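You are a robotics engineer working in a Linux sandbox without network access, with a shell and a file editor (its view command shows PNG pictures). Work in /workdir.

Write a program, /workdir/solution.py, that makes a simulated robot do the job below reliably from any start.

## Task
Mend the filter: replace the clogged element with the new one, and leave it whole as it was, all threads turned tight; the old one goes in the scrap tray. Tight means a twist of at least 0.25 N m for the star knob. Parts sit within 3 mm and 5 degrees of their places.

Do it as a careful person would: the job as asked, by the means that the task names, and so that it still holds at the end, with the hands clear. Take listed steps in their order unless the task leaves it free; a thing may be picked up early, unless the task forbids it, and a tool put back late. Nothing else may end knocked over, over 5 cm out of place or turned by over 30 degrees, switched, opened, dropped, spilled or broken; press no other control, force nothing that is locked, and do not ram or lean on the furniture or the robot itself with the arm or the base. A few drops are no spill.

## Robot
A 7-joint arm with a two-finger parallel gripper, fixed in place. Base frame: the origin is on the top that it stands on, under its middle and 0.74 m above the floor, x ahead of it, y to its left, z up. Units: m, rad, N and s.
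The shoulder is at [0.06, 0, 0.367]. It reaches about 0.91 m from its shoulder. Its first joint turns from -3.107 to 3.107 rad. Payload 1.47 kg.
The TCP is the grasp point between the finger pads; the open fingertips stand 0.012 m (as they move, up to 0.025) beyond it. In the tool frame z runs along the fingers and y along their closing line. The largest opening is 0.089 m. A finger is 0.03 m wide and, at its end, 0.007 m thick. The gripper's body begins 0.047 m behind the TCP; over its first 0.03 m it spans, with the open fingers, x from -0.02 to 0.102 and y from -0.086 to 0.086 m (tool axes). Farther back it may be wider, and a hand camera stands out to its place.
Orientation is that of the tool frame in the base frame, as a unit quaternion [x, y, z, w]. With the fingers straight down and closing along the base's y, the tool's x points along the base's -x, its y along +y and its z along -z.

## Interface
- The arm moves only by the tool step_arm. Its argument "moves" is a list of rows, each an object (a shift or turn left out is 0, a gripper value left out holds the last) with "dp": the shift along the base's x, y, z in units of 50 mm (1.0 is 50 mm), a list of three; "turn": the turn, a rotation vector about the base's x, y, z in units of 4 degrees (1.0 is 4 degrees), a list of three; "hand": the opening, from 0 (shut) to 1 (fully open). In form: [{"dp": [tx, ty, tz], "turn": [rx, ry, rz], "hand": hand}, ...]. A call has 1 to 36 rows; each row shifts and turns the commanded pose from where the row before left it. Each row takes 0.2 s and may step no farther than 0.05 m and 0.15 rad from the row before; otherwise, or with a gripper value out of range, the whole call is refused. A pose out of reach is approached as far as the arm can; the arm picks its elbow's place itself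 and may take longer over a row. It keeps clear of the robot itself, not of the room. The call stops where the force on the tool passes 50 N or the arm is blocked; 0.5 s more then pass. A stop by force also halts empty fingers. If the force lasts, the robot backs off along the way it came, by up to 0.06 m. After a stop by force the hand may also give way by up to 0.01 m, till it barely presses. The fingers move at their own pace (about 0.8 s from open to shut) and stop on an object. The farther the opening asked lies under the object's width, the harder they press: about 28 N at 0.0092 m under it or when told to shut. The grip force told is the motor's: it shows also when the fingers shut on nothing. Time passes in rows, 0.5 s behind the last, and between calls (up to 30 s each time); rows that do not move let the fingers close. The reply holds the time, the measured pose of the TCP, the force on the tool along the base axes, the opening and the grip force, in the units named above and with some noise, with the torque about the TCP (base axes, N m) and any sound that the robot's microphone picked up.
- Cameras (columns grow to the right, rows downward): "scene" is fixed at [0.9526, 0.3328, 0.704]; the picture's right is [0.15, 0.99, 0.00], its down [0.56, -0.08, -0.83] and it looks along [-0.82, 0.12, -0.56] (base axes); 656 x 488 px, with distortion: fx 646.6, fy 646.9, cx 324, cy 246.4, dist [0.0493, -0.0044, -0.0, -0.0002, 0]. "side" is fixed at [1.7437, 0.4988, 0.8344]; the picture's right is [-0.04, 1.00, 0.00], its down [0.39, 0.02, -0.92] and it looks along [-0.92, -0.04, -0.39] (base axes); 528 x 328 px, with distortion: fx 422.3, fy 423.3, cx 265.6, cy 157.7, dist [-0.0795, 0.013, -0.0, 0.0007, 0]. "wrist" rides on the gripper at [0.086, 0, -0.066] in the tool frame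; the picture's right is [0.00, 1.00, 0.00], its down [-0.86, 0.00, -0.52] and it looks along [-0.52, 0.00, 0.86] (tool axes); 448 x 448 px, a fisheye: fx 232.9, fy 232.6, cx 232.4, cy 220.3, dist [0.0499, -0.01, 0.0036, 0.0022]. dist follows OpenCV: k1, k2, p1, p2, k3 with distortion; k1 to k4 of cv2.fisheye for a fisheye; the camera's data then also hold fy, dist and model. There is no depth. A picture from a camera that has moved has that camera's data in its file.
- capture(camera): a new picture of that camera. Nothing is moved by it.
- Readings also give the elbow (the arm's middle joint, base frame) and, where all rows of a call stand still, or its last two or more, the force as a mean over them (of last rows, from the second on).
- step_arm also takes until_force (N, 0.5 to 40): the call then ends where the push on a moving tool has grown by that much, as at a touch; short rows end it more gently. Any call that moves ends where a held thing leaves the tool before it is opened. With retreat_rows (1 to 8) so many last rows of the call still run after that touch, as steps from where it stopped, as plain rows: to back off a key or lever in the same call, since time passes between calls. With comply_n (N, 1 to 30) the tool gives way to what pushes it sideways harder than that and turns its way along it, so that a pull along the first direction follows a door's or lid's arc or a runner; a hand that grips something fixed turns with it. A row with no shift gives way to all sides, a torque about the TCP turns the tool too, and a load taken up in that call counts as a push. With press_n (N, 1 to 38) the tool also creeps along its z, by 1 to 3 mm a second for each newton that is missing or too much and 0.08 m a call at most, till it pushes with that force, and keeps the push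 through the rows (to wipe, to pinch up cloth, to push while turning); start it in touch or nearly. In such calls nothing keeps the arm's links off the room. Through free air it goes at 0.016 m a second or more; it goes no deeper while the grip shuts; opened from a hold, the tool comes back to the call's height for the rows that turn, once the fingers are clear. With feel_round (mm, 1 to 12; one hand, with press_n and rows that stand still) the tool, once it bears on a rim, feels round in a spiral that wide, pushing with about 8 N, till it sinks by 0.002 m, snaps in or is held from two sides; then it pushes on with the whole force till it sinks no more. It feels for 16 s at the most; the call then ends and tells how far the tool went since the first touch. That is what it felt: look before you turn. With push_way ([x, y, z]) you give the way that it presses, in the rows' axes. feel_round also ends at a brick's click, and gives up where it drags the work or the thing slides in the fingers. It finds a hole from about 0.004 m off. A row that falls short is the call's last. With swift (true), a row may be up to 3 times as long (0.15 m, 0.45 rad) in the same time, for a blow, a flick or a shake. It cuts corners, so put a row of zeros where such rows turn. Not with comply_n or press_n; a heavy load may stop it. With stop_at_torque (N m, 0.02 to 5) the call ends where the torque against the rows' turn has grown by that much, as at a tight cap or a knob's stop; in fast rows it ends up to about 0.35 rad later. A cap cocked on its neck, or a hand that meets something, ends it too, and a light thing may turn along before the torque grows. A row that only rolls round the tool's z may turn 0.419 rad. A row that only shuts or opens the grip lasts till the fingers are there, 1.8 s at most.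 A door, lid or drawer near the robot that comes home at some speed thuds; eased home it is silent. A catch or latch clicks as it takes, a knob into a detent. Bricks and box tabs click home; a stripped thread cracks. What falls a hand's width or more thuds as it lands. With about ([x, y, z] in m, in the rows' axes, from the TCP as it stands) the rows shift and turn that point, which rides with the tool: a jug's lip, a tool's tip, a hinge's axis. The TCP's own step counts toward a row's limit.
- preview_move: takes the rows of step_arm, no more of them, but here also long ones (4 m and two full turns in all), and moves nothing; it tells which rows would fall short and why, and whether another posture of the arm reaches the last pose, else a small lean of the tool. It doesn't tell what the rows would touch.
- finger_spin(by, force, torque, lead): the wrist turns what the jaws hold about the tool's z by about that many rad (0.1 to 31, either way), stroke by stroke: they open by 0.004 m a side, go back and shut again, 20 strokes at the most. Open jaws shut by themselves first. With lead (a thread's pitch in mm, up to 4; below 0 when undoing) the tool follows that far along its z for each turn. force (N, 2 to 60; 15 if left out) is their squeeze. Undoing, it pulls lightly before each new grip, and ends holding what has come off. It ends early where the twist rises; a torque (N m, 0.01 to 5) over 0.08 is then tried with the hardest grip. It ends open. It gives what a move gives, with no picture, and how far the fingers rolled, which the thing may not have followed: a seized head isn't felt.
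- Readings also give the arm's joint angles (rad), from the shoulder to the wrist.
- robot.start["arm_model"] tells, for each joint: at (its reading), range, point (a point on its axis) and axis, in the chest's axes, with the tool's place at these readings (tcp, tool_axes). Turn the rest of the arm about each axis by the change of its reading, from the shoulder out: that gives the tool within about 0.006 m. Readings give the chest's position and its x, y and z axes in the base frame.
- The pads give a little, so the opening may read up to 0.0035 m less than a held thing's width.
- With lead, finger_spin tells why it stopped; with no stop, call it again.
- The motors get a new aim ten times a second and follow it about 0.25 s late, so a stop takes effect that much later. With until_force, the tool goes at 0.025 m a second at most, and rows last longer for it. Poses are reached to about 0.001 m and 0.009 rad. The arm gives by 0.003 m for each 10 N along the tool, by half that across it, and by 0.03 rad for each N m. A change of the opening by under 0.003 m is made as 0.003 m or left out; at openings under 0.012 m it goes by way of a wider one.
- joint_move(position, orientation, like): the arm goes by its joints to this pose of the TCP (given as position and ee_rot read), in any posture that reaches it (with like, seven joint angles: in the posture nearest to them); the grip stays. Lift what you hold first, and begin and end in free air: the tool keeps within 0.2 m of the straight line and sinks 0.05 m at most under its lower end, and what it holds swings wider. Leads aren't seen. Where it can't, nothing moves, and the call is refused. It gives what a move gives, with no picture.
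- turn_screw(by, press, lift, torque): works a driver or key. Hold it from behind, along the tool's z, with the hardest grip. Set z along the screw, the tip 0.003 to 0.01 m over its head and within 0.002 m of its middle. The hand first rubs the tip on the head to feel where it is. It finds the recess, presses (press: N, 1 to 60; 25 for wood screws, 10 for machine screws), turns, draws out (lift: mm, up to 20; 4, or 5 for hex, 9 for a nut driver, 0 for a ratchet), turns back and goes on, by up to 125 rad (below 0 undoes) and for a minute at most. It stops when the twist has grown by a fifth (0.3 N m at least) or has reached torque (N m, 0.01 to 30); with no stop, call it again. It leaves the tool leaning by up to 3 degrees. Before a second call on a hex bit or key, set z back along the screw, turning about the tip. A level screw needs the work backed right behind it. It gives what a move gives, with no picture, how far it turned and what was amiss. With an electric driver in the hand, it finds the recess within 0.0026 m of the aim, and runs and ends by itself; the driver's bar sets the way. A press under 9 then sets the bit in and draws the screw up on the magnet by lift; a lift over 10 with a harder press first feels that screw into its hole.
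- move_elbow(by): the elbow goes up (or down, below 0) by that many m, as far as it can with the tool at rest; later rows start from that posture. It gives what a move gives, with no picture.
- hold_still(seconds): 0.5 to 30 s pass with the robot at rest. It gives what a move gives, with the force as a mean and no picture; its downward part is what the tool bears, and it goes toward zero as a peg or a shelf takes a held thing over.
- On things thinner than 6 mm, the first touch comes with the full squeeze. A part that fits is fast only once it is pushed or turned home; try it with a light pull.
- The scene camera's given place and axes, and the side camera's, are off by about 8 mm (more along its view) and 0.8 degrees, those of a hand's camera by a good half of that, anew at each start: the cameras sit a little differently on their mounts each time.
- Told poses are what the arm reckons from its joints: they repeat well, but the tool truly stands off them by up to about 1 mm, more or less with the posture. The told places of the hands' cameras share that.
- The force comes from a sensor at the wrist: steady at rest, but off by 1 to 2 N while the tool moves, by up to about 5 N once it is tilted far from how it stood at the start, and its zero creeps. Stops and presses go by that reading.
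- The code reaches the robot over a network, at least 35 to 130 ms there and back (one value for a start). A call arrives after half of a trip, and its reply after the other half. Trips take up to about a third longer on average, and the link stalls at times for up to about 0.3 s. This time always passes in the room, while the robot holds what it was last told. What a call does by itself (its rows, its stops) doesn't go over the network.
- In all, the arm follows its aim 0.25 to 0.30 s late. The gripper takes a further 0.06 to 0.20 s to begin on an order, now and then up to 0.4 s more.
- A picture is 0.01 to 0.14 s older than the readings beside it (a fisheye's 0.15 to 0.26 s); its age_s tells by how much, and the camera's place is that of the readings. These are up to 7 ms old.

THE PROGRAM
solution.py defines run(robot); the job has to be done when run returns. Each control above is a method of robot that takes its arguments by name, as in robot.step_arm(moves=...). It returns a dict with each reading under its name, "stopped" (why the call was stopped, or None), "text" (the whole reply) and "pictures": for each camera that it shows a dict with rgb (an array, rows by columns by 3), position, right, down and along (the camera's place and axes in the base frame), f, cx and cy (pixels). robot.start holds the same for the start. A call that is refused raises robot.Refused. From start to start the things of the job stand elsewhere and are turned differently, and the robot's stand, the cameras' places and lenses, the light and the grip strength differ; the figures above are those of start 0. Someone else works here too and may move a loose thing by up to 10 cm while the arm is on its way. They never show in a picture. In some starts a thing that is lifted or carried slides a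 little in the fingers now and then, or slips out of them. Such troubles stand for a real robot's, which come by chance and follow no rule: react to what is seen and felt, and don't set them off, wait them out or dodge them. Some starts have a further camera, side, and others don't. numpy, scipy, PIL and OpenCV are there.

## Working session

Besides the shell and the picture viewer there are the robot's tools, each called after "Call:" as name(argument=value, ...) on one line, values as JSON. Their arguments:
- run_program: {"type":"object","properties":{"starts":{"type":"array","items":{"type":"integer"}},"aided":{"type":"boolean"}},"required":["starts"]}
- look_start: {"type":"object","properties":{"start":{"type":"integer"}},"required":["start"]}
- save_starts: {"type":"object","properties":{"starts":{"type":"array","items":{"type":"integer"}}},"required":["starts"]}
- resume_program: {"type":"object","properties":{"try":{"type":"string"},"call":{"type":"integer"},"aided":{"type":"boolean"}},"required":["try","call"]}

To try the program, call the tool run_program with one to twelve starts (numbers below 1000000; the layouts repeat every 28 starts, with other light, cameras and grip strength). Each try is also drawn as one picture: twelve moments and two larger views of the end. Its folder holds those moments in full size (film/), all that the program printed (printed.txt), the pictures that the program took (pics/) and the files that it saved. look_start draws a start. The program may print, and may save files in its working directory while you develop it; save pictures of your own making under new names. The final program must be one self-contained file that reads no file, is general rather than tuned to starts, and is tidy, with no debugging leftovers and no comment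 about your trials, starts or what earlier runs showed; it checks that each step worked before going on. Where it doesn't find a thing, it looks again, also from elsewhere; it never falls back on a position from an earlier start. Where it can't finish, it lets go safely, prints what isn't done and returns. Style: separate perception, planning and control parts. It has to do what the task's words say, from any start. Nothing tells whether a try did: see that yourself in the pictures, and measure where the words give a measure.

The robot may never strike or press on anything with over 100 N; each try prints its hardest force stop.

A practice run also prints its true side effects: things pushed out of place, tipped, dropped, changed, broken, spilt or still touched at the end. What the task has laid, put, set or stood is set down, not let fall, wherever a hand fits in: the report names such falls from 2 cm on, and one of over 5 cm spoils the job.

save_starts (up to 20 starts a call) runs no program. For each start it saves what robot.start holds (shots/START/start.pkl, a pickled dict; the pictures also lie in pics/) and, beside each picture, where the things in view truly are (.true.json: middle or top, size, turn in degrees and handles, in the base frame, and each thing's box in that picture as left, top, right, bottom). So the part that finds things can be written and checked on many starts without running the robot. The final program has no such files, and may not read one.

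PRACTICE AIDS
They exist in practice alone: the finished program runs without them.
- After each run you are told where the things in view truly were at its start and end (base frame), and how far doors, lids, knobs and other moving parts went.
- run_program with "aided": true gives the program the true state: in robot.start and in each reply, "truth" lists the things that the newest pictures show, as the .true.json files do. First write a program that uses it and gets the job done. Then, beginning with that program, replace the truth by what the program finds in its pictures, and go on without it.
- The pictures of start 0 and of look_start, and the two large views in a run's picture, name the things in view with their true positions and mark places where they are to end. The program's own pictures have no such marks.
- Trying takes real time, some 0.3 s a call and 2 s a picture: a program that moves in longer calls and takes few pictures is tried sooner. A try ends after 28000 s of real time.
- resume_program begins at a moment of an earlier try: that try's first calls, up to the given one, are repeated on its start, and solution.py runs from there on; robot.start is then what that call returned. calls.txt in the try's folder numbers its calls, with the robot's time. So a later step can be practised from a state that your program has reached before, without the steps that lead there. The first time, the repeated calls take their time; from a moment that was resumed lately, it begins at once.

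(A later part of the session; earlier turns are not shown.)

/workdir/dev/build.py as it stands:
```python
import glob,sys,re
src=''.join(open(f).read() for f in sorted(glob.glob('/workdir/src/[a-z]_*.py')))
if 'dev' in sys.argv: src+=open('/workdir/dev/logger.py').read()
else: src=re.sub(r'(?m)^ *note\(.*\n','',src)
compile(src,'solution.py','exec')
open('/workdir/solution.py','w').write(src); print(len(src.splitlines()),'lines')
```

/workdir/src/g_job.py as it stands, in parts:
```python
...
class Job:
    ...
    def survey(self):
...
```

```bash
cd /workdir; cat runs/017_start5/out.txt | sed 's/\[0\.44./[/; s/, -0\.26/ /'
```

```text
(0, 0)
to [-0.5  0.1  2.8] F [-0.3, 0.4, -0.3] [-0.08, -0.04, -0.01] [ 3, 0.167] -64.0 0 [0.155, 0.18] 
down [-0.5  0.   2.9] F [-0.4, 0.4, -0.2] [-0.08, -0.06, -0.01] [ 3, 0.167] -64.0 0 [0.155, 0.18] 
down [-0.6  0.3  1.6] F [0.1, 0.3, 0.0] [-0.06, 0.02, -0.01] [ 3, 0.166] -64.0 0 [0.154, 0.179] 
down [-0.6  0.3  1.8] F [-0.1, 0.2, 0.0] [-0.04, -0.01, -0.01] [ 3, 0.166] -64.0 0 [0.154, 0.179] 
down [0.2 0.4 0.6] F [1.5, 0.0, 0.0] [-0.03, -0.08, -0.01] [ 2, 0.165] -64.0 4 [0.151, 0.179] 
down [0.1 0.4 0.6] F [2.3, 0.1, -0.1] [-0.05, -0.09, -0.01] [ 2, 0.165] -64.0 4 [0.151, 0.179] 
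down [0.1 0.4 0.3] F [2.2, 0.7, 1.2] [-0.04, -0.11, 0.0] [ 2, 0.165] -64.0 4 [0.15, 0.179] 
down [0.1 0.4 0.2] F [1.9, 1.1, 2.0] [-0.05, -0.12, 0.0] [ 2, 0.165] -64.0 4 [0.15, 0.179] 
sweep [0.1 0.4 0.2] F [2.0, 1.1, 2.1] [-0.05, -0.12, 0.0] [ 2, 0.165] -64.0 4 [0.15, 0.179] 
sweep [0.2 0.5 0.2] F [0.8, -1.2, 2.3] [-0.11, -0.11, 0.0] [ 2, 0.165] -64.0 4 [0.15, 0.179] 
sweep [0.2 0.5 0.2] F [0.8, -2.1, 2.5] [-0.15, -0.1, 0.0] [ 2, 0.165] -64.0 4 [0.15, 0.179] 
sweep [0.2 0.5 0.2] F [0.7, -2.1, 2.4] [-0.15, -0.11, 0.0] [ 2, 0.165] -64.0 4 [0.15, 0.179] 
sweep [0.1 0.6 0.2] F [1.6, -3.8, 1.6] [-0.18, -0.11, 0.0] [ 2, 0.165] -64.0 4 [0.15, 0.179] 
sweep [0.1 0.6 0.1] F [1.6, -4.0, 1.6] [-0.16, -0.11, 0.0] [ 2, 0.165] -64.0 4 [0.15, 0.179] 
up [-0.4  3.3  4.4] F [-0.2, 0.1, 0.0] [-0.01, -0.03, -0.01] [, -0.259, 0.169] -64.0 4 [0.154, 0.183] 
(0.6, 0.6)
to [0.1 0.3 3.5] F [-0.3, 0.4, -0.4] [-0.07, -0.04, 0.0] [ 2, 0.168] -64.0 4 [0.153, 0.182] 
down [0.1 0.3 3.5] F [-0.3, 0.4, -0.4] [-0.06, -0.03, 0.0] [ 2, 0.168] -64.0 4 [0.153, 0.182] 
down [0.5 0.6 1.6] F [-0.5, 0.2, -0.1] [-0.04, -0.07, 0.0] [ 2, 0.166] -64.0 4 [0.152, 0.18] 
down [0.5 0.6 1.7] F [-0.4, 0.1, 0.0] [-0.03, -0.06, 0.0] [ 2, 0.166] -64.0 4 [0.152, 0.181] 
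down [0.5 0.3 0.7] F [-0.1, 0.0, 0.3] [-0.02, 0.0, -0.01] [ 2, 0.165] -64.0 4 [0.151, 0.179] 
down [0.5 0.3 0.8] F [-0.1, 0.1, 0.2] [-0.05, -0.01, -0.01] [ 2, 0.165] -64.0 4 [0.151, 0.179] 
down [0.8 0.1 0.3] F [0.0, 0.2, 1.4] [-0.06, -0.02, 0.0] [ 2, 0.165] -64.0 4 [0.15, 0.179] 
down [0.8 0.2 0.3] F [-0.5, 0.6, 3.0] [-0.06, -0.01, -0.01] [ 2, 0.165] -64.0 4 [0.15, 0.179] 
sweep [0.8 0.1 0.3] F [-0.6, 0.7, 3.1] [-0.09, -0.01, -0.01] [ 2, 0.165] -64.0 4 [0.15, 0.179] 
sweep [0.7 0.3 0.3] F [-0.1, -1.5, 2.7] [-0.14, -0.03, 0.0] [ 2, 0.165] -64.0 4 [0.15, 0.179] 
sweep [0.7 0.4 0.3] F [0.0, -2.3, 2.8] [-0.15, -0.02, 0.0] [ 2, 0.165] -64.0 4 [0.15, 0.179] 
sweep [0.4 0.5 0.2] F [0.6, -4.2, 1.9] [-0.2, -0.05, -0.01] [ 2, 0.165] -64.0 4 [0.15, 0.179] 
sweep [0.5 0.5 0.2] F [-0.7, -4.4, 2.4] [-0.22, -0.01, -0.02] [ 2, 0.165] -64.0 4 [0.15, 0.179] 
sweep [0.5 0.5 0.2] F [-0.7, -4.3, 2.4] [-0.21, -0.01, -0.02] [ 2, 0.165] -64.0 4 [0.151, 0.179] 
up [0.7 3.7 5. ] F [0.1, 0.3, -0.5] [-0.05, 0.03, -0.02] [, -0.259, 0.169] -64.0 4 [0.155, 0.184] 
(-0.5, 0)
to [-0.7  0.   3.1] F [-0.4, 0.5, -0.2] [-0.09, -0.05, -0.01] [ 3, 0.167] -64.0 4 [0.153, 0.182] 
down [-0.8  0.1  3.1] F [-0.3, 0.5, -0.1] [-0.09, -0.04, -0.01] [ 3, 0.167] -64.0 4 [0.153, 0.182] 
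down [-0.6 -1.   1.6] F [-0.1, 0.2, -0.3] [-0.04, 0.0, 0.0] [ 4, 0.166] -64.0 4 [0.152, 0.18] 
down [-0.5 -0.9  1.8] F [-0.3, 0.2, -0.3] [-0.03, -0.04, -0.01] [ 4, 0.166] -64.0 4 [0.152, 0.18] 
down [ 0.4 -0.7  1.2] F [1.6, 1.5, 0.5] [-0.08, -0.03, -0.01] [ 3, 0.165] -64.0 7 [0.15, 0.181] 
down [ 0.3 -0.6  1.2] F [1.9, 1.7, 1.6] [-0.08, -0.05, -0.01] [ 3, 0.165] -64.0 7 [0.15, 0.181] 
down [ 0.3 -0.6  1.1] F [1.8, 1.8, 1.5] [-0.1, -0.07, -0.01] [ 3, 0.165] -64.0 7 [0.15, 0.181] 
down [ 0.3 -0.6  1.1] F [0.9, 2.4, 3.6] [-0.08, -0.05, -0.01] [ 3, 0.165] -64.0 7 [0.15, 0.181] 
sweep [ 0.3 -0.6  1.1] F [1.7, 0.8, 3.0] [-0.12, -0.05, -0.01] [ 3, 0.165] -64.0 7 [0.15, 0.181] 
sweep [ 0.3 -0.5  1. ] F [1.5, 0.7, 2.9] [-0.12, -0.09, -0.01] [ 3, 0.165] -64.0 7 [0.15, 0.181] 
sweep [ 0.3 -0.5  1. ] F [1.6, 0.8, 2.8] [-0.14, -0.07, -0.01] [ 3, 0.165] -64.0 7 [0.15, 0.181] 
sweep [ 0.3 -0.5  1. ] F [0.7, -1.0, 2.7] [-0.16, -0.06, -0.01] [ 3, 0.165] -64.0 7 [0.15, 0.181] 
sweep [ 0.3 -0.5  1. ] F [0.8, -1.1, 2.8] [-0.15, -0.04, -0.01] [ 3, 0.165] -64.0 7 [0.15, 0.181] 
sweep [ 0.3 -0.4  1. ] F [1.4, -2.7, 1.9] [-0.18, -0.06, -0.01] [ 3, 0.165] -64.0 7 [0.15, 0.181] 
up [-0.9  2.7  4.6] F [-0.1, 0.2, -0.4] [-0.05, 0.0, -0.02] [ , 0.169] -64.0 7 [0.154, 0.185] 
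(1.5, -0.5)
to [ 1.9 -1.   3.5] F [-0.6, 0.2, -0.2] [-0.03, -0.09, -0.01] [ 3, 0.168] -64.0 7 [0.152, 0.183] 
down [ 1.7 -0.9  2.2] F [-0.1, 0.4, -0.4] [-0.08, -0.02, -0.01] [ 3, 0.166] -64.0 7 [0.151, 0.182] 
down [ 1.8 -0.9  2.4] F [-0.1, 0.3, -0.2] [-0.06, -0.01, -0.01] [ 3, 0.167] -64.0 7 [0.151, 0.182] 
down [ 0.8 -0.3  1.1] F [-2.6, 1.3, 0.5] [-0.05, 0.03, -0.02] [ 2, 0.165] -63.0 5 [0.15, 0.18] 
down [ 0.8 -0.3  1.1] F [-2.8, 1.3, 0.7] [-0.04, 0.02, -0.02] [ 2, 0.165] -63.0 5 [0.15, 0.18] 
down [ 0.8 -0.3  1.1] F [-2.9, 0.7, 1.0] [-0.07, 0.02, -0.02] [ 2, 0.165] -64.0 5 [0.15, 0.18] 
down [ 0.8 -0.3  1. ] F [-3.7, 1.1, 3.1] [-0.05, 0.05, -0.02] [ 2, 0.165] -64.0 5 [0.15, 0.18] 
down [ 0.8 -0.2  1. ] F [-4.9, 2.1, 5.1] [-0.1, 0.03, -0.02] [ 2, 0.165] -64.0 5 [0.15, 0.18] 
sweep [ 0.8 -0.2  1. ] F [-4.7, 2.0, 5.1] [-0.08, 0.05, -0.01] [ 2, 0.165] -63.0 5 [0.15, 0.18] 
sweep [ 0.8 -0.2  1. ] F [-4.8, 2.0, 5.1] [-0.09, 0.04, -0.01] [ 2, 0.165] -63.0 5 [0.15, 0.18] 
sweep [ 0.8 -0.2  1. ] F [-4.1, 0.4, 4.1] [-0.12, 0.02, -0.01] [ 2, 0.165] -64.0 5 [0.15, 0.18] 
sweep [ 0.8 -0.2  1. ] F [-4.1, 0.4, 4.0] [-0.12, 0.03, -0.01] [ 2, 0.165] -64.0 5 [0.15, 0.18] 
sweep [ 0.8 -0.1  0.9] F [-3.3, -1.2, 3.3] [-0.15, 0.02, -0.01] [ 2, 0.165] -64.0 5 [0.15, 0.179] 
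sweep [ 0.8 -0.1  0.9] F [-3.3, -1.4, 3.4] [-0.13, 0.01, -0.02] [ 2, 0.165] -64.0 5 [0.15, 0.179] 
up [2.4 1.9 5.3] F [-0.1, 0.1, -0.6] [-0.02, -0.01, -0.01] [ , 0.169] -63.0 5 [0.155, 0.184] 
(0, -1)
to [-0.7 -0.7  2.9] F [-0.3, 0.0, -0.6] [0.0, -0.04, -0.01] [ 3, 0.167] -63.0 5 [0.152, 0.182] 
down [1.7 0.6 2.7] F [-0.9, 2.4, 1.7] [-0.21, -0.08, -0.01] [ 1, 0.166] -64.0 6 [0.151, 0.181] 
down [ 0.2 -0.7  1.8] F [2.2, 0.6, -1.1] [-0.02, -0.09, 0.0] [ 2, 0.166] -65.0 4 [0.151, 0.18] 
down [-0.1 -0.6  1.4] F [2.6, 0.6, -0.2] [0.02, -0.06, 0.0] [ 2, 0.165] -65.0 4 [0.151, 0.179] 
down [-0.1 -0.6  1.3] F [2.5, 0.7, -0.2] [-0.01, -0.09, 0.0] [ 2, 0.165] -65.0 4 [0.15, 0.179] 
down [ 0.  -0.6  1.1] F [0.5, 0.8, 2.0] [-0.01, 0.02, 0.0] [ 2, 0.165] -65.0 4 [0.15, 0.179] 
down [-0.1 -0.6  1.1] F [2.2, 0.9, 2.1] [-0.01, -0.02, 0.0] [ 2, 0.165] -64.0 4 [0.15, 0.179] 
down [-0.1 -0.6  1.1] F [1.6, 1.6, 4.0] [-0.02, 0.01, 0.0] [ 2, 0.165] -65.0 4 [0.15, 0.179] 
sweep [ 0.  -0.6  1.1] F [1.7, 1.5, 3.9] [0.0, 0.02, 0.0] [ 2, 0.165] -65.0 4 [0.15, 0.179] 
sweep [ 0.  -0.5  1.1] F [0.6, -0.2, 4.0] [-0.04, 0.04, 0.01] [ 2, 0.165] -65.0 4 [0.15, 0.179] 
sweep [ 0.  -0.5  1.1] F [0.6, -0.1, 4.0] [-0.04, 0.04, 0.01] [ 2, 0.165] -65.0 4 [0.15, 0.179] 
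sweep [-0.1 -0.4  1.1] F [0.9, -1.7, 3.4] [-0.08, -0.01, 0.0] [ 2, 0.165] -65.0 4 [0.15, 0.179] 
sweep [-0.1 -0.4  1.1] F [1.1, -1.6, 3.1] [-0.09, 0.02, 0.0] [ 2, 0.165] -65.0 4 [0.15, 0.179] 
sweep [-0.1 -0.3  1.1] F [1.8, -3.3, 2.5] [-0.14, -0.03, 0.0] [ 2, 0.165] -65.0 4 [0.15, 0.179] 
up [-1.2  2.8  4.7] F [-0.3, 0.2, -0.5] [-0.04, -0.03, -0.01] [, -0.259, 0.168] -65.0 4 [0.154, 0.183] 
(0.5, 2)
to [1.  1.6 2.6] F [0.0, 0.1, -0.3] [-0.03, 0.02, 0.0] [ , 0.166] -65.0 4 [0.152, 0.181] 
down [0.9 1.6 2.6] F [-0.1, 0.1, -0.3] [-0.03, 0.0, -0.01] [ , 0.166] -65.0 4 [0.152, 0.181] 
down [0.6 1.6 1.4] F [-0.3, 0.4, -0.4] [-0.08, -0.04, -0.01] [ , 0.165] -65.0 4 [0.151, 0.179] 
down [0.7 1.6 1.6] F [-0.1, 0.5, -0.4] [-0.08, 0.0, 0.0] [ , 0.165] -65.0 4 [0.151, 0.179] 
down [0.9 1.5 1.2] F [-0.5, 0.5, 1.6] [-0.08, -0.04, 0.0] [ , 0.165] -65.0 4 [0.151, 0.179] 
down [0.9 1.4 1.2] F [-0.7, 0.6, 2.7] [-0.08, -0.03, -0.01] [ , 0.165] -65.0 4 [0.151, 0.179] 
down [1.  1.4 1.2] F [-1.5, 1.2, 4.9] [-0.08, 0.01, -0.01] [ , 0.165] -65.0 4 [0.151, 0.179] 
down [1.  1.3 1.2] F [-1.3, 1.0, 4.6] [-0.08, 0.01, -0.01] [ , 0.165] -65.0 4 [0.151, 0.179] 
sweep [1.1 1.3 1.2] F [-0.9, -0.2, 4.3] [-0.11, 0.0, -0.01] [ , 0.165] -65.0 4 [0.151, 0.179] 
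sweep [1.1 1.3 1.2] F [-0.9, -0.2, 4.3] [-0.11, 0.0, 0.0] [ , 0.165] -65.0 4 [0.151, 0.179] 
sweep [1.  1.4 1.2] F [-0.4, -1.9, 3.5] [-0.11, -0.02, 0.0] [ , 0.165] -65.0 4 [0.151, 0.179] 
sweep [1.  1.5 1.2] F [-0.6, -1.4, 3.8] [-0.14, -0.04, 0.0] [ , 0.165] -65.0 4 [0.151, 0.179] 
sweep [1.  1.9 1.2] F [-0.4, -1.5, 3.6] [-0.13, -0.03, 0.0] [ , 0.165] -65.0 4 [0.151, 0.179] 
sweep [1.3 2.2 1.1] F [-0.4, -1.3, 3.8] [-0.16, -0.04, 0.0] [, -0.259, 0.165] -65.0 4 [0.151, 0.179] 
up [1.3 5.  4.3] F [-0.4, 0.1, -0.3] [-0.02, -0.06, -0.01] [, -0.257, 0.168] -65.0 4 [0.154, 0.182] 
(0, 0)
to [ 0.  -0.3  3.2] F [0.0, 0.4, -0.7] [-0.07, 0.01, 0.0] [ 2, 0.167] -65.0 4 [0.152, 0.181] 
down [ 0.  -0.1  3.2] F [0.0, 0.2, -0.5] [-0.05, 0.01, -0.01] [ 2, 0.167] -65.0 4 [0.152, 0.181] 
down [ 0.2 -0.5  1.9] F [0.0, -0.1, -0.2] [-0.06, -0.01, -0.01] [ 2, 0.166] -65.0 4 [0.151, 0.18] 
down [ 0.1 -0.4  1.9] F [0.3, -0.7, -0.3] [-0.05, 0.0, -0.01] [ 2, 0.166] -65.0 4 [0.151, 0.18] 
down [0.8 0.2 0.4] F [1.0, 1.0, -0.2] [-0.14, 0.03, -0.01] [ 2, 0.164] -65.0 0 [0.151, 0.176] 
down [0.8 0.2 0.4] F [2.1, 1.7, -1.2] [-0.11, 0.02, 0.02] [ 2, 0.164] -65.0 0 [0.152, 0.176] 
down [0.8 0.2 0.4] F [2.4, 1.1, -0.9] [-0.07, 0.0, -0.02] [ 2, 0.164] -65.0 0 [0.151, 0.176] 
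down [0.8 0.2 0.4] F [2.7, 1.6, 1.2] [-0.06, 0.05, 0.03] [ 2, 0.164] -65.0 0 [0.151, 0.176] 
up [-0.8 -0.4  5.1] F [0.0, 0.1, -0.4] [-0.03, 0.02, 0.0] [ 2, 0.169] -65.0 0 [0.156, 0.181] 
(0.6, 0.6)
to [0.7 0.7 3.1] F [-0.2, 0.1, -0.5] [-0.02, -0.01, -0.01] [ 1, 0.166] -65.0 0 [0.154, 0.179] 
down [0.7 0.6 3.2] F [-0.1, 0.1, -0.4] [-0.02, -0.01, -0.01] [ 1, 0.166] -65.0 0 [0.154, 0.179] 
down [0.9 0.4 1.9] F [-0.4, -0.2, -0.6] [-0.05, -0.03, -0.01] [ 1, 0.165] -65.0 0 [0.153, 0.177] 
down [0.9 0.4 2. ] F [-0.4, -0.5, -0.6] [-0.03, -0.01, -0.01] [ 1, 0.165] -65.0 0 [0.153, 0.178] 
down [0.8 0.3 0.4] F [-2.5, -1.2, -0.1] [-0.04, 0.03, 0.0] [ 2, 0.164] -65.0 0 [0.152, 0.176] 
down [0.8 0.3 0.4] F [-3.1, -0.5, 1.0] [-0.02, 0.02, -0.01] [ 2, 0.164] -65.0 0 [0.152, 0.176] 
down [0.8 0.3 0.4] F [-4.0, 0.3, 3.3] [-0.02, 0.05, -0.01] [ 2, 0.164] -65.0 0 [0.152, 0.176] 
down [0.8 0.3 0.4] F [-4.0, 0.2, 3.2] [0.0, 0.04, -0.01] [ 2, 0.164] -65.0 0 [0.152, 0.176] 
up [3.  0.2 5.7] F [0.3, 0.3, 0.3] [-0.04, 0.03, -0.02] [ 1, 0.169] -65.0 0 [0.157, 0.181] 
```

```bash
cd /workdir; cat dev/base.py > solution.py; cat >> solution.py <<'E'
def run(robot):
    import sys
    sys.stdout=open('out.txt','w',buffering=1); np.set_printoptions(precision=1,suppress=True,linewidth=200)
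    c=np.array([0.4452,-0.2622,0.181]); last=[robot.start]
    def show(tag,r):
        last[0]=r; t=[t for t in r['truth'] if 'knob' in t['name']][0]
        if tag: print(tag,(np.array(r['position'])-c)*1e3,'F',r['contact_force'],r['finger_gap'],t['centre'],t['yaw'],t['tilt'],t['foot_top_z'],(r['stopped'] or '')[:20],*[l for l in r['text'].split('\n') if 'sound' in l or 'hear' in l])
        return t
    def mv(tag,d,n=1,tail=0,turn=0,**k):
        return show(tag,robot.step_arm(moves=[{'dp':list(np.array(d,float)*1e-3/n/0.05),'turn':[0,0,turn/n/4]}]*n+[{}]*tail,**k))
    def to(d): return mv('to',np.array(d)-(np.array(last[0]['position'])-c)*1e3,1,2)
    def hand(h): return show('hand',robot.step_arm(moves=[{'hand':h}]))
    for k,off in enumerate(((0,0),(-0.8,0.4),(2,0.4),(0.7,-1),(0.7,1.8),(-0.5,-1),(2,1.8),(-1.3,0.4),(2.7,0.4),(0.7,0.4))):
        print(off); to([*off,3])
        t=mv('down',[0,0,-4],8)
        if t['tilt']>=2:
            robot.capture(camera='wrist')
            t=hand(0.56); robot.capture(camera='wrist')
            if t['foot_top_z'][0]<0.14: return
            to([0.7,0.4,0.3]); t=hand(0)
        mv('up',[0,0,6],2)
E
```

```text
(no output)
```

Call:
resume_program(try="012_start5", call=201, aided=true)

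```text
start 5: the program ran to its end; ended at 363 s after 40 calls; force stops 0; side effects: cf knob is still touched; picture: runs/018_start5/film.png
truly, at the start (base frame, m): new element middle [0.591, -0.337, 0.04], turned 165.0 degrees; filter bowl middle [0.445, -0.262, 0.092], turned -45.0 degrees; star knob middle [0.445, -0.262, 0.156], turned -45.0 degrees; scrap tray top [0.304, -0.092, 0.004], turned -45.0 degrees; coolant filter leaflet middle [0.607, 0.014, 0.133], turned -41.0 degrees; scrap tray middle [0.304, -0.092, 0.018], turned -45.0 degrees
truly, at the end (base frame, m): filter bowl middle [0.444, -0.262, 0.092], turned -46.0 degrees; star knob middle [0.447, -0.262, 0.187], turned -65.0 degrees; clogged element middle [0.299, -0.09, 0.044], turned -36.0 degrees; scrap tray top [0.304, -0.092, 0.004], turned -45.0 degrees; scrap tray middle [0.304, -0.092, 0.018], turned -45.0 degrees; coolant filter leaflet middle [0.607, 0.014, 0.133], turned -41.0 degrees
```

```bash
cd /workdir; cat runs/018_start5/out.txt | sed 's/\[0\.44./[/; s/, -0\.26/ /'
```

```text
(0, 0)
to [-0.5  0.1  2.8] F [-0.3, 0.4, -0.3] 0.0396 [ 3, 0.167] -64.0 0 [0.155, 0.18] 
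down [0.2 0.1 0.4] F [2.4, 1.2, 1.9] 0.0396 [ 2, 0.165] -64.0 4 [0.15, 0.179] 
hand [-0.8  0.1 -0.7] F [-0.1, 0.6, 0.2] 0.0504 [ 2, 0.164] -66.0 0 [0.152, 0.176] 
to [1.4 0.6 0.3] F [-0.1, 0.1, -0.2] 0.0504 [ 2, 0.164] -66.0 0 [0.152, 0.176] 
hand [0.6 0.6 0.5] F [-1.6, 2.4, 1.1] 0.0396 [ 2, 0.164] -66.0 0 [0.151, 0.176] 
up [0.7 0.5 6.1] F [-0.4, 0.5, -0.5] 0.0396 [ 2, 0.169] -66.0 0 [0.157, 0.182] 
(-0.8, 0.4)
to [-0.1  0.2  3.1] F [-0.2, 0.1, -0.2] 0.0396 [ 2, 0.166] -66.0 0 [0.154, 0.179] 
down [0.8 0.5 0.5] F [1.1, 2.0, 4.2] 0.0396 [ 2, 0.164] -66.0 0 [0.151, 0.176] 
up [0.5 0.4 5.4] F [-0.2, 0.1, -0.6] 0.0396 [ 2, 0.169] -66.0 0 [0.156, 0.181] 
(2, 0.4)
to [ 1.3 -0.2  2.7] F [-0.4, 0.3, -0.1] 0.0396 [ 2, 0.166] -66.0 0 [0.154, 0.178] 
down [1.1 0.2 1. ] F [-2.4, 1.6, 4.7] 0.0396 [ 2, 0.164] -66.0 1 [0.151, 0.176] 
up [ 0.8 -0.4  4.7] F [-0.4, 0.2, -0.1] 0.0396 [ 3, 0.168] -66.0 1 [0.155, 0.18] 
(0.7, -1)
to [ 1.  -0.6  3.1] F [-0.6, 0.2, -0.2] 0.0396 [ 3, 0.166] -66.0 1 [0.154, 0.179] 
down [ 1.  -0.3  1.5] F [-2.3, 1.8, 4.1] 0.0396 [ 2, 0.165] -66.0 3 [0.151, 0.178] 
hand [ 0.9 -0.3  1.4] F [-0.2, 0.2, -0.2] 0.0492 [ 2, 0.164] -65.0 0 [0.152, 0.176] 
to [ 1.1  0.7 -2.2] F [-0.1, 0.1, 0.1] 0.0492 [ 2, 0.164] -65.0 0 [0.152, 0.176] 
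hand [ 1.1  0.7 -2. ] F [-0.2, 0.0, 0.1] 0.0396 [ 2, 0.164] -64.0 0 [0.151, 0.176] 
up [0.8 0.5 3.9] F [-0.2, 0.1, -0.5] 0.0396 [ 2, 0.17] -64.0 0 [0.157, 0.182] 
(0.7, 1.8)
to [0.5 1.4 2.8] F [-0.6, 0.2, -0.4] 0.0396 [ 1, 0.169] -64.0 0 [0.156, 0.181] 
down [ 0.5  1.2 -1. ] F [0.0, -0.9, -0.4] 0.0396 [ 1, 0.165] -64.0 1 [0.152, 0.177] 
up [0.5 1.4 5. ] F [-0.2, 0.4, -0.1] 0.0396 [ 1, 0.171] -64.0 1 [0.158, 0.183] 
(-0.5, -1)
to [ 0.  -1.   2.7] F [-0.3, 0.3, -0.3] 0.0396 [ 3, 0.168] -64.0 1 [0.156, 0.181] 
down [ 0.6  0.5 -1.5] F [1.8, 2.1, -1.3] 0.0396 [ 2, 0.164] -64.0 0 [0.151, 0.176] 
up [-0.6 -1.2  4.4] F [0.1, 0.1, -0.4] 0.0396 [ 3, 0.17] -64.0 0 [0.157, 0.182] 
(2, 1.8)
to [2.3 1.8 3.4] F [-0.3, 0.2, 0.0] 0.0396 [ , 0.169] -64.0 0 [0.156, 0.181] 
down [ 0.7  0.8 -1.5] F [-2.3, -1.8, -0.8] 0.0396 [ 2, 0.164] -65.0 0 [0.151, 0.176] 
up [ 0.6  0.8 -1.5] F [3.2, -6.1, -13.7] 0.0396 [ 2, 0.164] -65.0 0 [0.152, 0.176] 
(-1.3, 0.4)
to [ 0.5  0.8 -1.5] F [11.0, -8.7, -23.6] 0.0396 [ 2, 0.164] -65.0 0 [0.152, 0.176] 
down [ 0.6  0.8 -1.5] F [8.4, -6.9, -17.6] 0.0396 [ 2, 0.164] -65.0 0 [0.152, 0.176] 
up [ 0.5  0.8 -1.4] F [13.3, -10.1, -28.1] 0.0396 [ 2, 0.164] -65.0 0 [0.152, 0.176] 
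(2.7, 0.4)
to [ 0.6  0.9 -1.2] F [13.9, -11.9, -36.1] 0.0396 [ 2, 0.164] -65.0 0 [0.152, 0.176] 
down [ 0.7  0.9 -1.2] F [8.1, -8.1, -26.4] 0.0396 [ 2, 0.164] -65.0 0 [0.152, 0.176] 
up [ 0.6  0.9 -1.1] F [15.0, -12.7, -38.2] 0.0396 [ 2, 0.164] -65.0 0 [0.152, 0.176] 
(0.7, 0.4)
to [ 3.   0.8 22.9] F [-0.4, 0.0, -0.7] 0.04 [ 3, 0.185] -65.0 1 [0.172, 0.198] 
down [ 2.8  0.8 17.9] F [0.0, 0.3, -0.4] 0.04 [ 3, 0.18] -65.0 1 [0.168, 0.193] 
up [ 2.7  0.8 24.7] F [-0.2, -0.1, -0.2] 0.04 [ 3, 0.187] -65.0 1 [0.174, 0.199] 
```

```bash
cd /workdir
python3 dev/build.py dev; cat >> solution.py <<'E'
def _run(robot):
    Job(robot).survey()
E
```

```text
1166 lines
```

Call:
run_program(starts=[56,57,58,59,60,61,62,63,64,65,66,67], aided=true)

```text
start 56: the program ran to its end; ended at 21 s after 21 calls; force stops 0; side effects: none; picture: runs/019_start56/film.png
truly, at the start (base frame, m): new element middle [0.394, 0.638, 0.04], turned 67.0 degrees; filter bowl middle [0.297, 0.552, 0.092], turned 45.0 degrees; star knob middle [0.297, 0.552, 0.156], turned 45.0 degrees; scrap tray top [0.127, 0.41, 0.004], turned 45.0 degrees; coolant filter leaflet middle [0.015, 0.674, 0.133], turned 27.0 degrees; scrap tray middle [0.127, 0.41, 0.018], turned 45.0 degrees
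truly, at the end (base frame, m): new element middle [0.394, 0.638, 0.04], turned 67.0 degrees; filter bowl middle [0.297, 0.552, 0.092], turned 45.0 degrees; star knob middle [0.297, 0.552, 0.156], turned 45.0 degrees; scrap tray top [0.127, 0.41, 0.004], turned 45.0 degrees; scrap tray middle [0.127, 0.41, 0.018], turned 45.0 degrees; coolant filter leaflet middle [0.015, 0.674, 0.133], turned 27.0 degrees

start 57: the program ran to its end; ended at 16 s after 21 calls; force stops 0; side effects: none; picture: runs/019_start57/film.png
truly, at the start (base frame, m): new element middle [0.177, -0.686, 0.04], turned -46.0 degrees; filter bowl middle [0.23, -0.55, 0.092], turned -90.0 degrees; star knob middle [0.23, -0.55, 0.156], turned -90.0 degrees; scrap tray top [0.25, -0.33, 0.004], turned -90.0 degrees; coolant filter leaflet middle [0.603, -0.427, 0.133], turned -97.0 degrees
truly, at the end (base frame, m): new element middle [0.177, -0.686, 0.04], turned -46.0 degrees; filter bowl middle [0.23, -0.55, 0.092], turned -90.0 degrees; star knob middle [0.23, -0.55, 0.156], turned -90.0 degrees; scrap tray top [0.25, -0.33, 0.004], turned -90.0 degrees; scrap tray middle [0.25, -0.33, 0.018], turned -90.0 degrees; coolant filter leaflet middle [0.603, -0.427, 0.133], turned -97.0 degrees

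start 58: the program ran to its end; ended at 19 s after 21 calls; force stops 0; side effects: none; picture: runs/019_start58/film.png
truly, at the start (base frame, m): new element middle [0.311, -0.602, 0.04], turned 130.0 degrees; filter bowl middle [0.18, -0.6, 0.092], turned -90.0 degrees; star knob middle [0.18, -0.6, 0.156], turned -90.0 degrees; scrap tray top [0.2, -0.38, 0.004], turned -90.0 degrees; scrap tray middle [0.2, -0.38, 0.018], turned -90.0 degrees
truly, at the end (base frame, m): new element middle [0.311, -0.602, 0.04], turned 130.0 degrees; filter bowl middle [0.18, -0.6, 0.092], turned -90.0 degrees; star knob middle [0.18, -0.6, 0.156], turned -90.0 degrees; scrap tray top [0.2, -0.38, 0.004], turned -90.0 degrees; scrap tray middle [0.2, -0.38, 0.018], turned -90.0 degrees; coolant filter leaflet middle [0.538, -0.469, 0.133], turned -79.0 degrees

start 59: the program ran to its end; ended at 22 s after 21 calls; force stops 0; side effects: none; picture: runs/019_start59/film.png
truly, at the start (base frame, m): new element middle [0.642, -0.103, 0.04], turned -79.0 degrees; filter bowl middle [0.6, 0.08, 0.092], turned 0.0 degrees; star knob middle [0.6, 0.08, 0.156], turned 0.0 degrees; scrap tray top [0.38, 0.1, 0.004], turned 0.0 degrees; coolant filter leaflet middle [0.468, 0.404, 0.133], turned 21.0 degrees; scrap tray middle [0.38, 0.1, 0.018], turned 0.0 degrees
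truly, at the end (base frame, m): new element middle [0.642, -0.103, 0.04], turned -79.0 degrees; filter bowl middle [0.6, 0.08, 0.092], turned 0.0 degrees; star knob middle [0.6, 0.08, 0.156], turned 0.0 degrees; scrap tray top [0.38, 0.1, 0.004], turned 0.0 degrees; scrap tray middle [0.38, 0.1, 0.018], turned 0.0 degrees; coolant filter leaflet middle [0.468, 0.404, 0.133], turned 21.0 degrees

start 60: the program ran to its end; ended at 19 s after 21 calls; force stops 0; side effects: none; picture: runs/019_start60/film.png
truly, at the start (base frame, m): new element middle [0.31, -0.637, 0.04], turned -56.0 degrees; filter bowl middle [0.23, -0.6, 0.092], turned -90.0 degrees; star knob middle [0.23, -0.6, 0.156], turned -90.0 degrees; scrap tray top [0.25, -0.38, 0.004], turned -90.0 degrees; scrap tray middle [0.25, -0.38, 0.018], turned -90.0 degrees
truly, at the end (base frame, m): new element middle [0.31, -0.637, 0.04], turned -56.0 degrees; filter bowl middle [0.23, -0.6, 0.092], turned -90.0 degrees; star knob middle [0.23, -0.6, 0.156], turned -90.0 degrees; scrap tray top [0.25, -0.38, 0.004], turned -90.0 degrees; coolant filter leaflet middle [0.471, -0.7, 0.133], turned -95.0 degrees; scrap tray middle [0.25, -0.38, 0.018], turned -90.0 degrees

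start 61: the program ran to its end; ended at 18 s after 21 calls; force stops 0; side effects: none; picture: runs/019_start61/film.png
truly, at the start (base frame, m): new element middle [0.591, -0.337, 0.04], turned 165.0 degrees; filter bowl middle [0.445, -0.262, 0.092], turned -45.0 degrees; star knob middle [0.445, -0.262, 0.156], turned -45.0 degrees; scrap tray top [0.304, -0.092, 0.004], turned -45.0 degrees; coolant filter leaflet middle [0.607, 0.014, 0.133], turned -41.0 degrees; scrap tray middle [0.304, -0.092, 0.018], turned -45.0 degrees
truly, at the end (base frame, m): new element middle [0.591, -0.337, 0.04], turned 165.0 degrees; filter bowl middle [0.445, -0.262, 0.092], turned -45.0 degrees; star knob middle [0.445, -0.262, 0.156], turned -45.0 degrees; scrap tray top [0.304, -0.092, 0.004], turned -45.0 degrees; scrap tray middle [0.304, -0.092, 0.018], turned -45.0 degrees; coolant filter leaflet middle [0.607, 0.014, 0.133], turned -41.0 degrees

start 62: the program ran to its end; ended at 20 s after 21 calls; force stops 0; side effects: none; picture: runs/019_start62/film.png
truly, at the start (base frame, m): new element middle [0.192, 0.39, 0.04], turned 25.0 degrees; filter bowl middle [0.226, 0.481, 0.092], turned 45.0 degrees; star knob middle [0.226, 0.481, 0.156], turned 45.0 degrees; scrap tray top [0.057, 0.339, 0.004], turned 45.0 degrees; coolant filter leaflet middle [0.003, 0.714, 0.133], turned 39.0 degrees; scrap tray middle [0.057, 0.339, 0.018], turned 45.0 degrees
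truly, at the end (base frame, m): new element middle [0.192, 0.39, 0.04], turned 25.0 degrees; filter bowl middle [0.226, 0.481, 0.092], turned 45.0 degrees; star knob middle [0.226, 0.481, 0.156], turned 45.0 degrees; scrap tray top [0.057, 0.339, 0.004], turned 45.0 degrees; scrap tray middle [0.057, 0.339, 0.018], turned 45.0 degrees; coolant filter leaflet middle [0.003, 0.714, 0.133], turned 39.0 degrees

start 63: the program ran to its end; ended at 18 s after 21 calls; force stops 0; side effects: none; picture: runs/019_start63/film.png
truly, at the start (base frame, m): new element middle [0.738, -0.303, 0.04], turned 78.0 degrees; filter bowl middle [0.552, -0.297, 0.092], turned -45.0 degrees; star knob middle [0.552, -0.297, 0.156], turned -45.0 degrees; scrap tray top [0.41, -0.127, 0.004], turned -45.0 degrees
truly, at the end (base frame, m): new element middle [0.738, -0.303, 0.04], turned 78.0 degrees; filter bowl middle [0.552, -0.297, 0.092], turned -45.0 degrees; star knob middle [0.552, -0.297, 0.156], turned -45.0 degrees; scrap tray top [0.41, -0.127, 0.004], turned -45.0 degrees; scrap tray middle [0.41, -0.127, 0.018], turned -45.0 degrees; coolant filter leaflet middle [0.808, -0.16, 0.133], turned -45.0 degrees

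start 64: the program ran to its end; ended at 21 s after 21 calls; force stops 0; side effects: none; picture: runs/019_start64/film.png
truly, at the start (base frame, m): new element middle [0.604, 0.392, 0.04], turned 20.0 degrees; filter bowl middle [0.438, 0.41, 0.092], turned 45.0 degrees; star knob middle [0.438, 0.41, 0.156], turned 45.0 degrees; scrap tray top [0.269, 0.269, 0.004], turned 45.0 degrees; scrap tray middle [0.269, 0.269, 0.018], turned 45.0 degrees
truly, at the end (base frame, m): new element middle [0.604, 0.392, 0.04], turned 20.0 degrees; filter bowl middle [0.438, 0.41, 0.092], turned 45.0 degrees; star knob middle [0.438, 0.41, 0.156], turned 45.0 degrees; scrap tray top [0.269, 0.269, 0.004], turned 45.0 degrees; scrap tray middle [0.269, 0.269, 0.018], turned 45.0 degrees; coolant filter leaflet middle [0.171, 0.511, 0.133], turned 53.0 degrees

start 65: the program ran to its end; ended at 17 s after 21 calls; force stops 0; side effects: none; picture: runs/019_start65/film.png
truly, at the start (base frame, m): new element middle [0.278, -0.73, 0.04], turned -46.0 degrees; filter bowl middle [0.23, -0.6, 0.092], turned -90.0 degrees; star knob middle [0.23, -0.6, 0.156], turned -90.0 degrees; scrap tray top [0.25, -0.38, 0.004], turned -90.0 degrees; scrap tray middle [0.25, -0.38, 0.018], turned -90.0 degrees
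truly, at the end (base frame, m): new element middle [0.278, -0.73, 0.04], turned -46.0 degrees; filter bowl middle [0.23, -0.6, 0.092], turned -90.0 degrees; star knob middle [0.23, -0.6, 0.156], turned -90.0 degrees; scrap tray top [0.25, -0.38, 0.004], turned -90.0 degrees; scrap tray middle [0.25, -0.38, 0.018], turned -90.0 degrees; coolant filter leaflet middle [0.513, -0.667, 0.133], turned -95.0 degrees

start 66: the program ran to its end; ended at 22 s after 21 calls; force stops 0; side effects: none; picture: runs/019_start66/film.png
truly, at the start (base frame, m): new element middle [0.266, 0.686, 0.04], turned -111.0 degrees; filter bowl middle [0.191, 0.516, 0.092], turned 45.0 degrees; star knob middle [0.191, 0.516, 0.156], turned 45.0 degrees; scrap tray top [0.021, 0.375, 0.004], turned 45.0 degrees
truly, at the end (base frame, m): new element middle [0.266, 0.686, 0.04], turned -111.0 degrees; filter bowl middle [0.191, 0.516, 0.092], turned 45.0 degrees; star knob middle [0.191, 0.516, 0.156], turned 45.0 degrees; scrap tray top [0.021, 0.375, 0.004], turned 45.0 degrees; coolant filter leaflet middle [0.066, 0.705, 0.133], turned 45.0 degrees; scrap tray middle [0.021, 0.375, 0.018], turned 45.0 degrees

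start 67: the program ran to its end; ended at 21 s after 21 calls; force stops 0; side effects: none; picture: runs/019_start67/film.png
truly, at the start (base frame, m): new element middle [0.262, 0.316, 0.04], turned 114.0 degrees; filter bowl middle [0.23, 0.45, 0.092], turned -90.0 degrees; star knob middle [0.23, 0.45, 0.156], turned -90.0 degrees; scrap tray top [0.25, 0.67, 0.004], turned -90.0 degrees; scrap tray middle [0.25, 0.67, 0.018], turned -90.0 degrees
truly, at the end (base frame, m): new element middle [0.262, 0.316, 0.04], turned 114.0 degrees; filter bowl middle [0.23, 0.45, 0.092], turned -90.0 degrees; star knob middle [0.23, 0.45, 0.156], turned -90.0 degrees; scrap tray top [0.25, 0.67, 0.004], turned -90.0 degrees; coolant filter leaflet middle [0.472, 0.56, 0.133], turned -88.0 degrees; scrap tray middle [0.25, 0.67, 0.018], turned -90.0 degrees
```

```bash
cd /workdir && ls && wc -l src/*.py dev/*.py
```

```text
card.png
dev
pics
runs
sheet0.png
sheet12.png
sheet24.png
shots
solution.py
src
start0
survey.py
v.png
   77 src/a_head.py
  125 src/b_models.py
  228 src/c_view.py
  153 src/d_find.py
  196 src/e_plan.py
   87 src/f_arm.py
  261 src/g_job.py
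   37 dev/base.py
    6 dev/build.py
   14 dev/calls.py
   39 dev/logger.py
   12 dev/mont.py
   29 dev/pl.py
   40 dev/rp.py
   20 dev/t1.py
    6 dev/t2.py
    7 dev/t3.py
   11 dev/t4.py
   31 dev/t5.py
   14 dev/t6.py
   11 dev/t7.py
    8 dev/t8.py
    6 dev/t9.py
 1418 total
```

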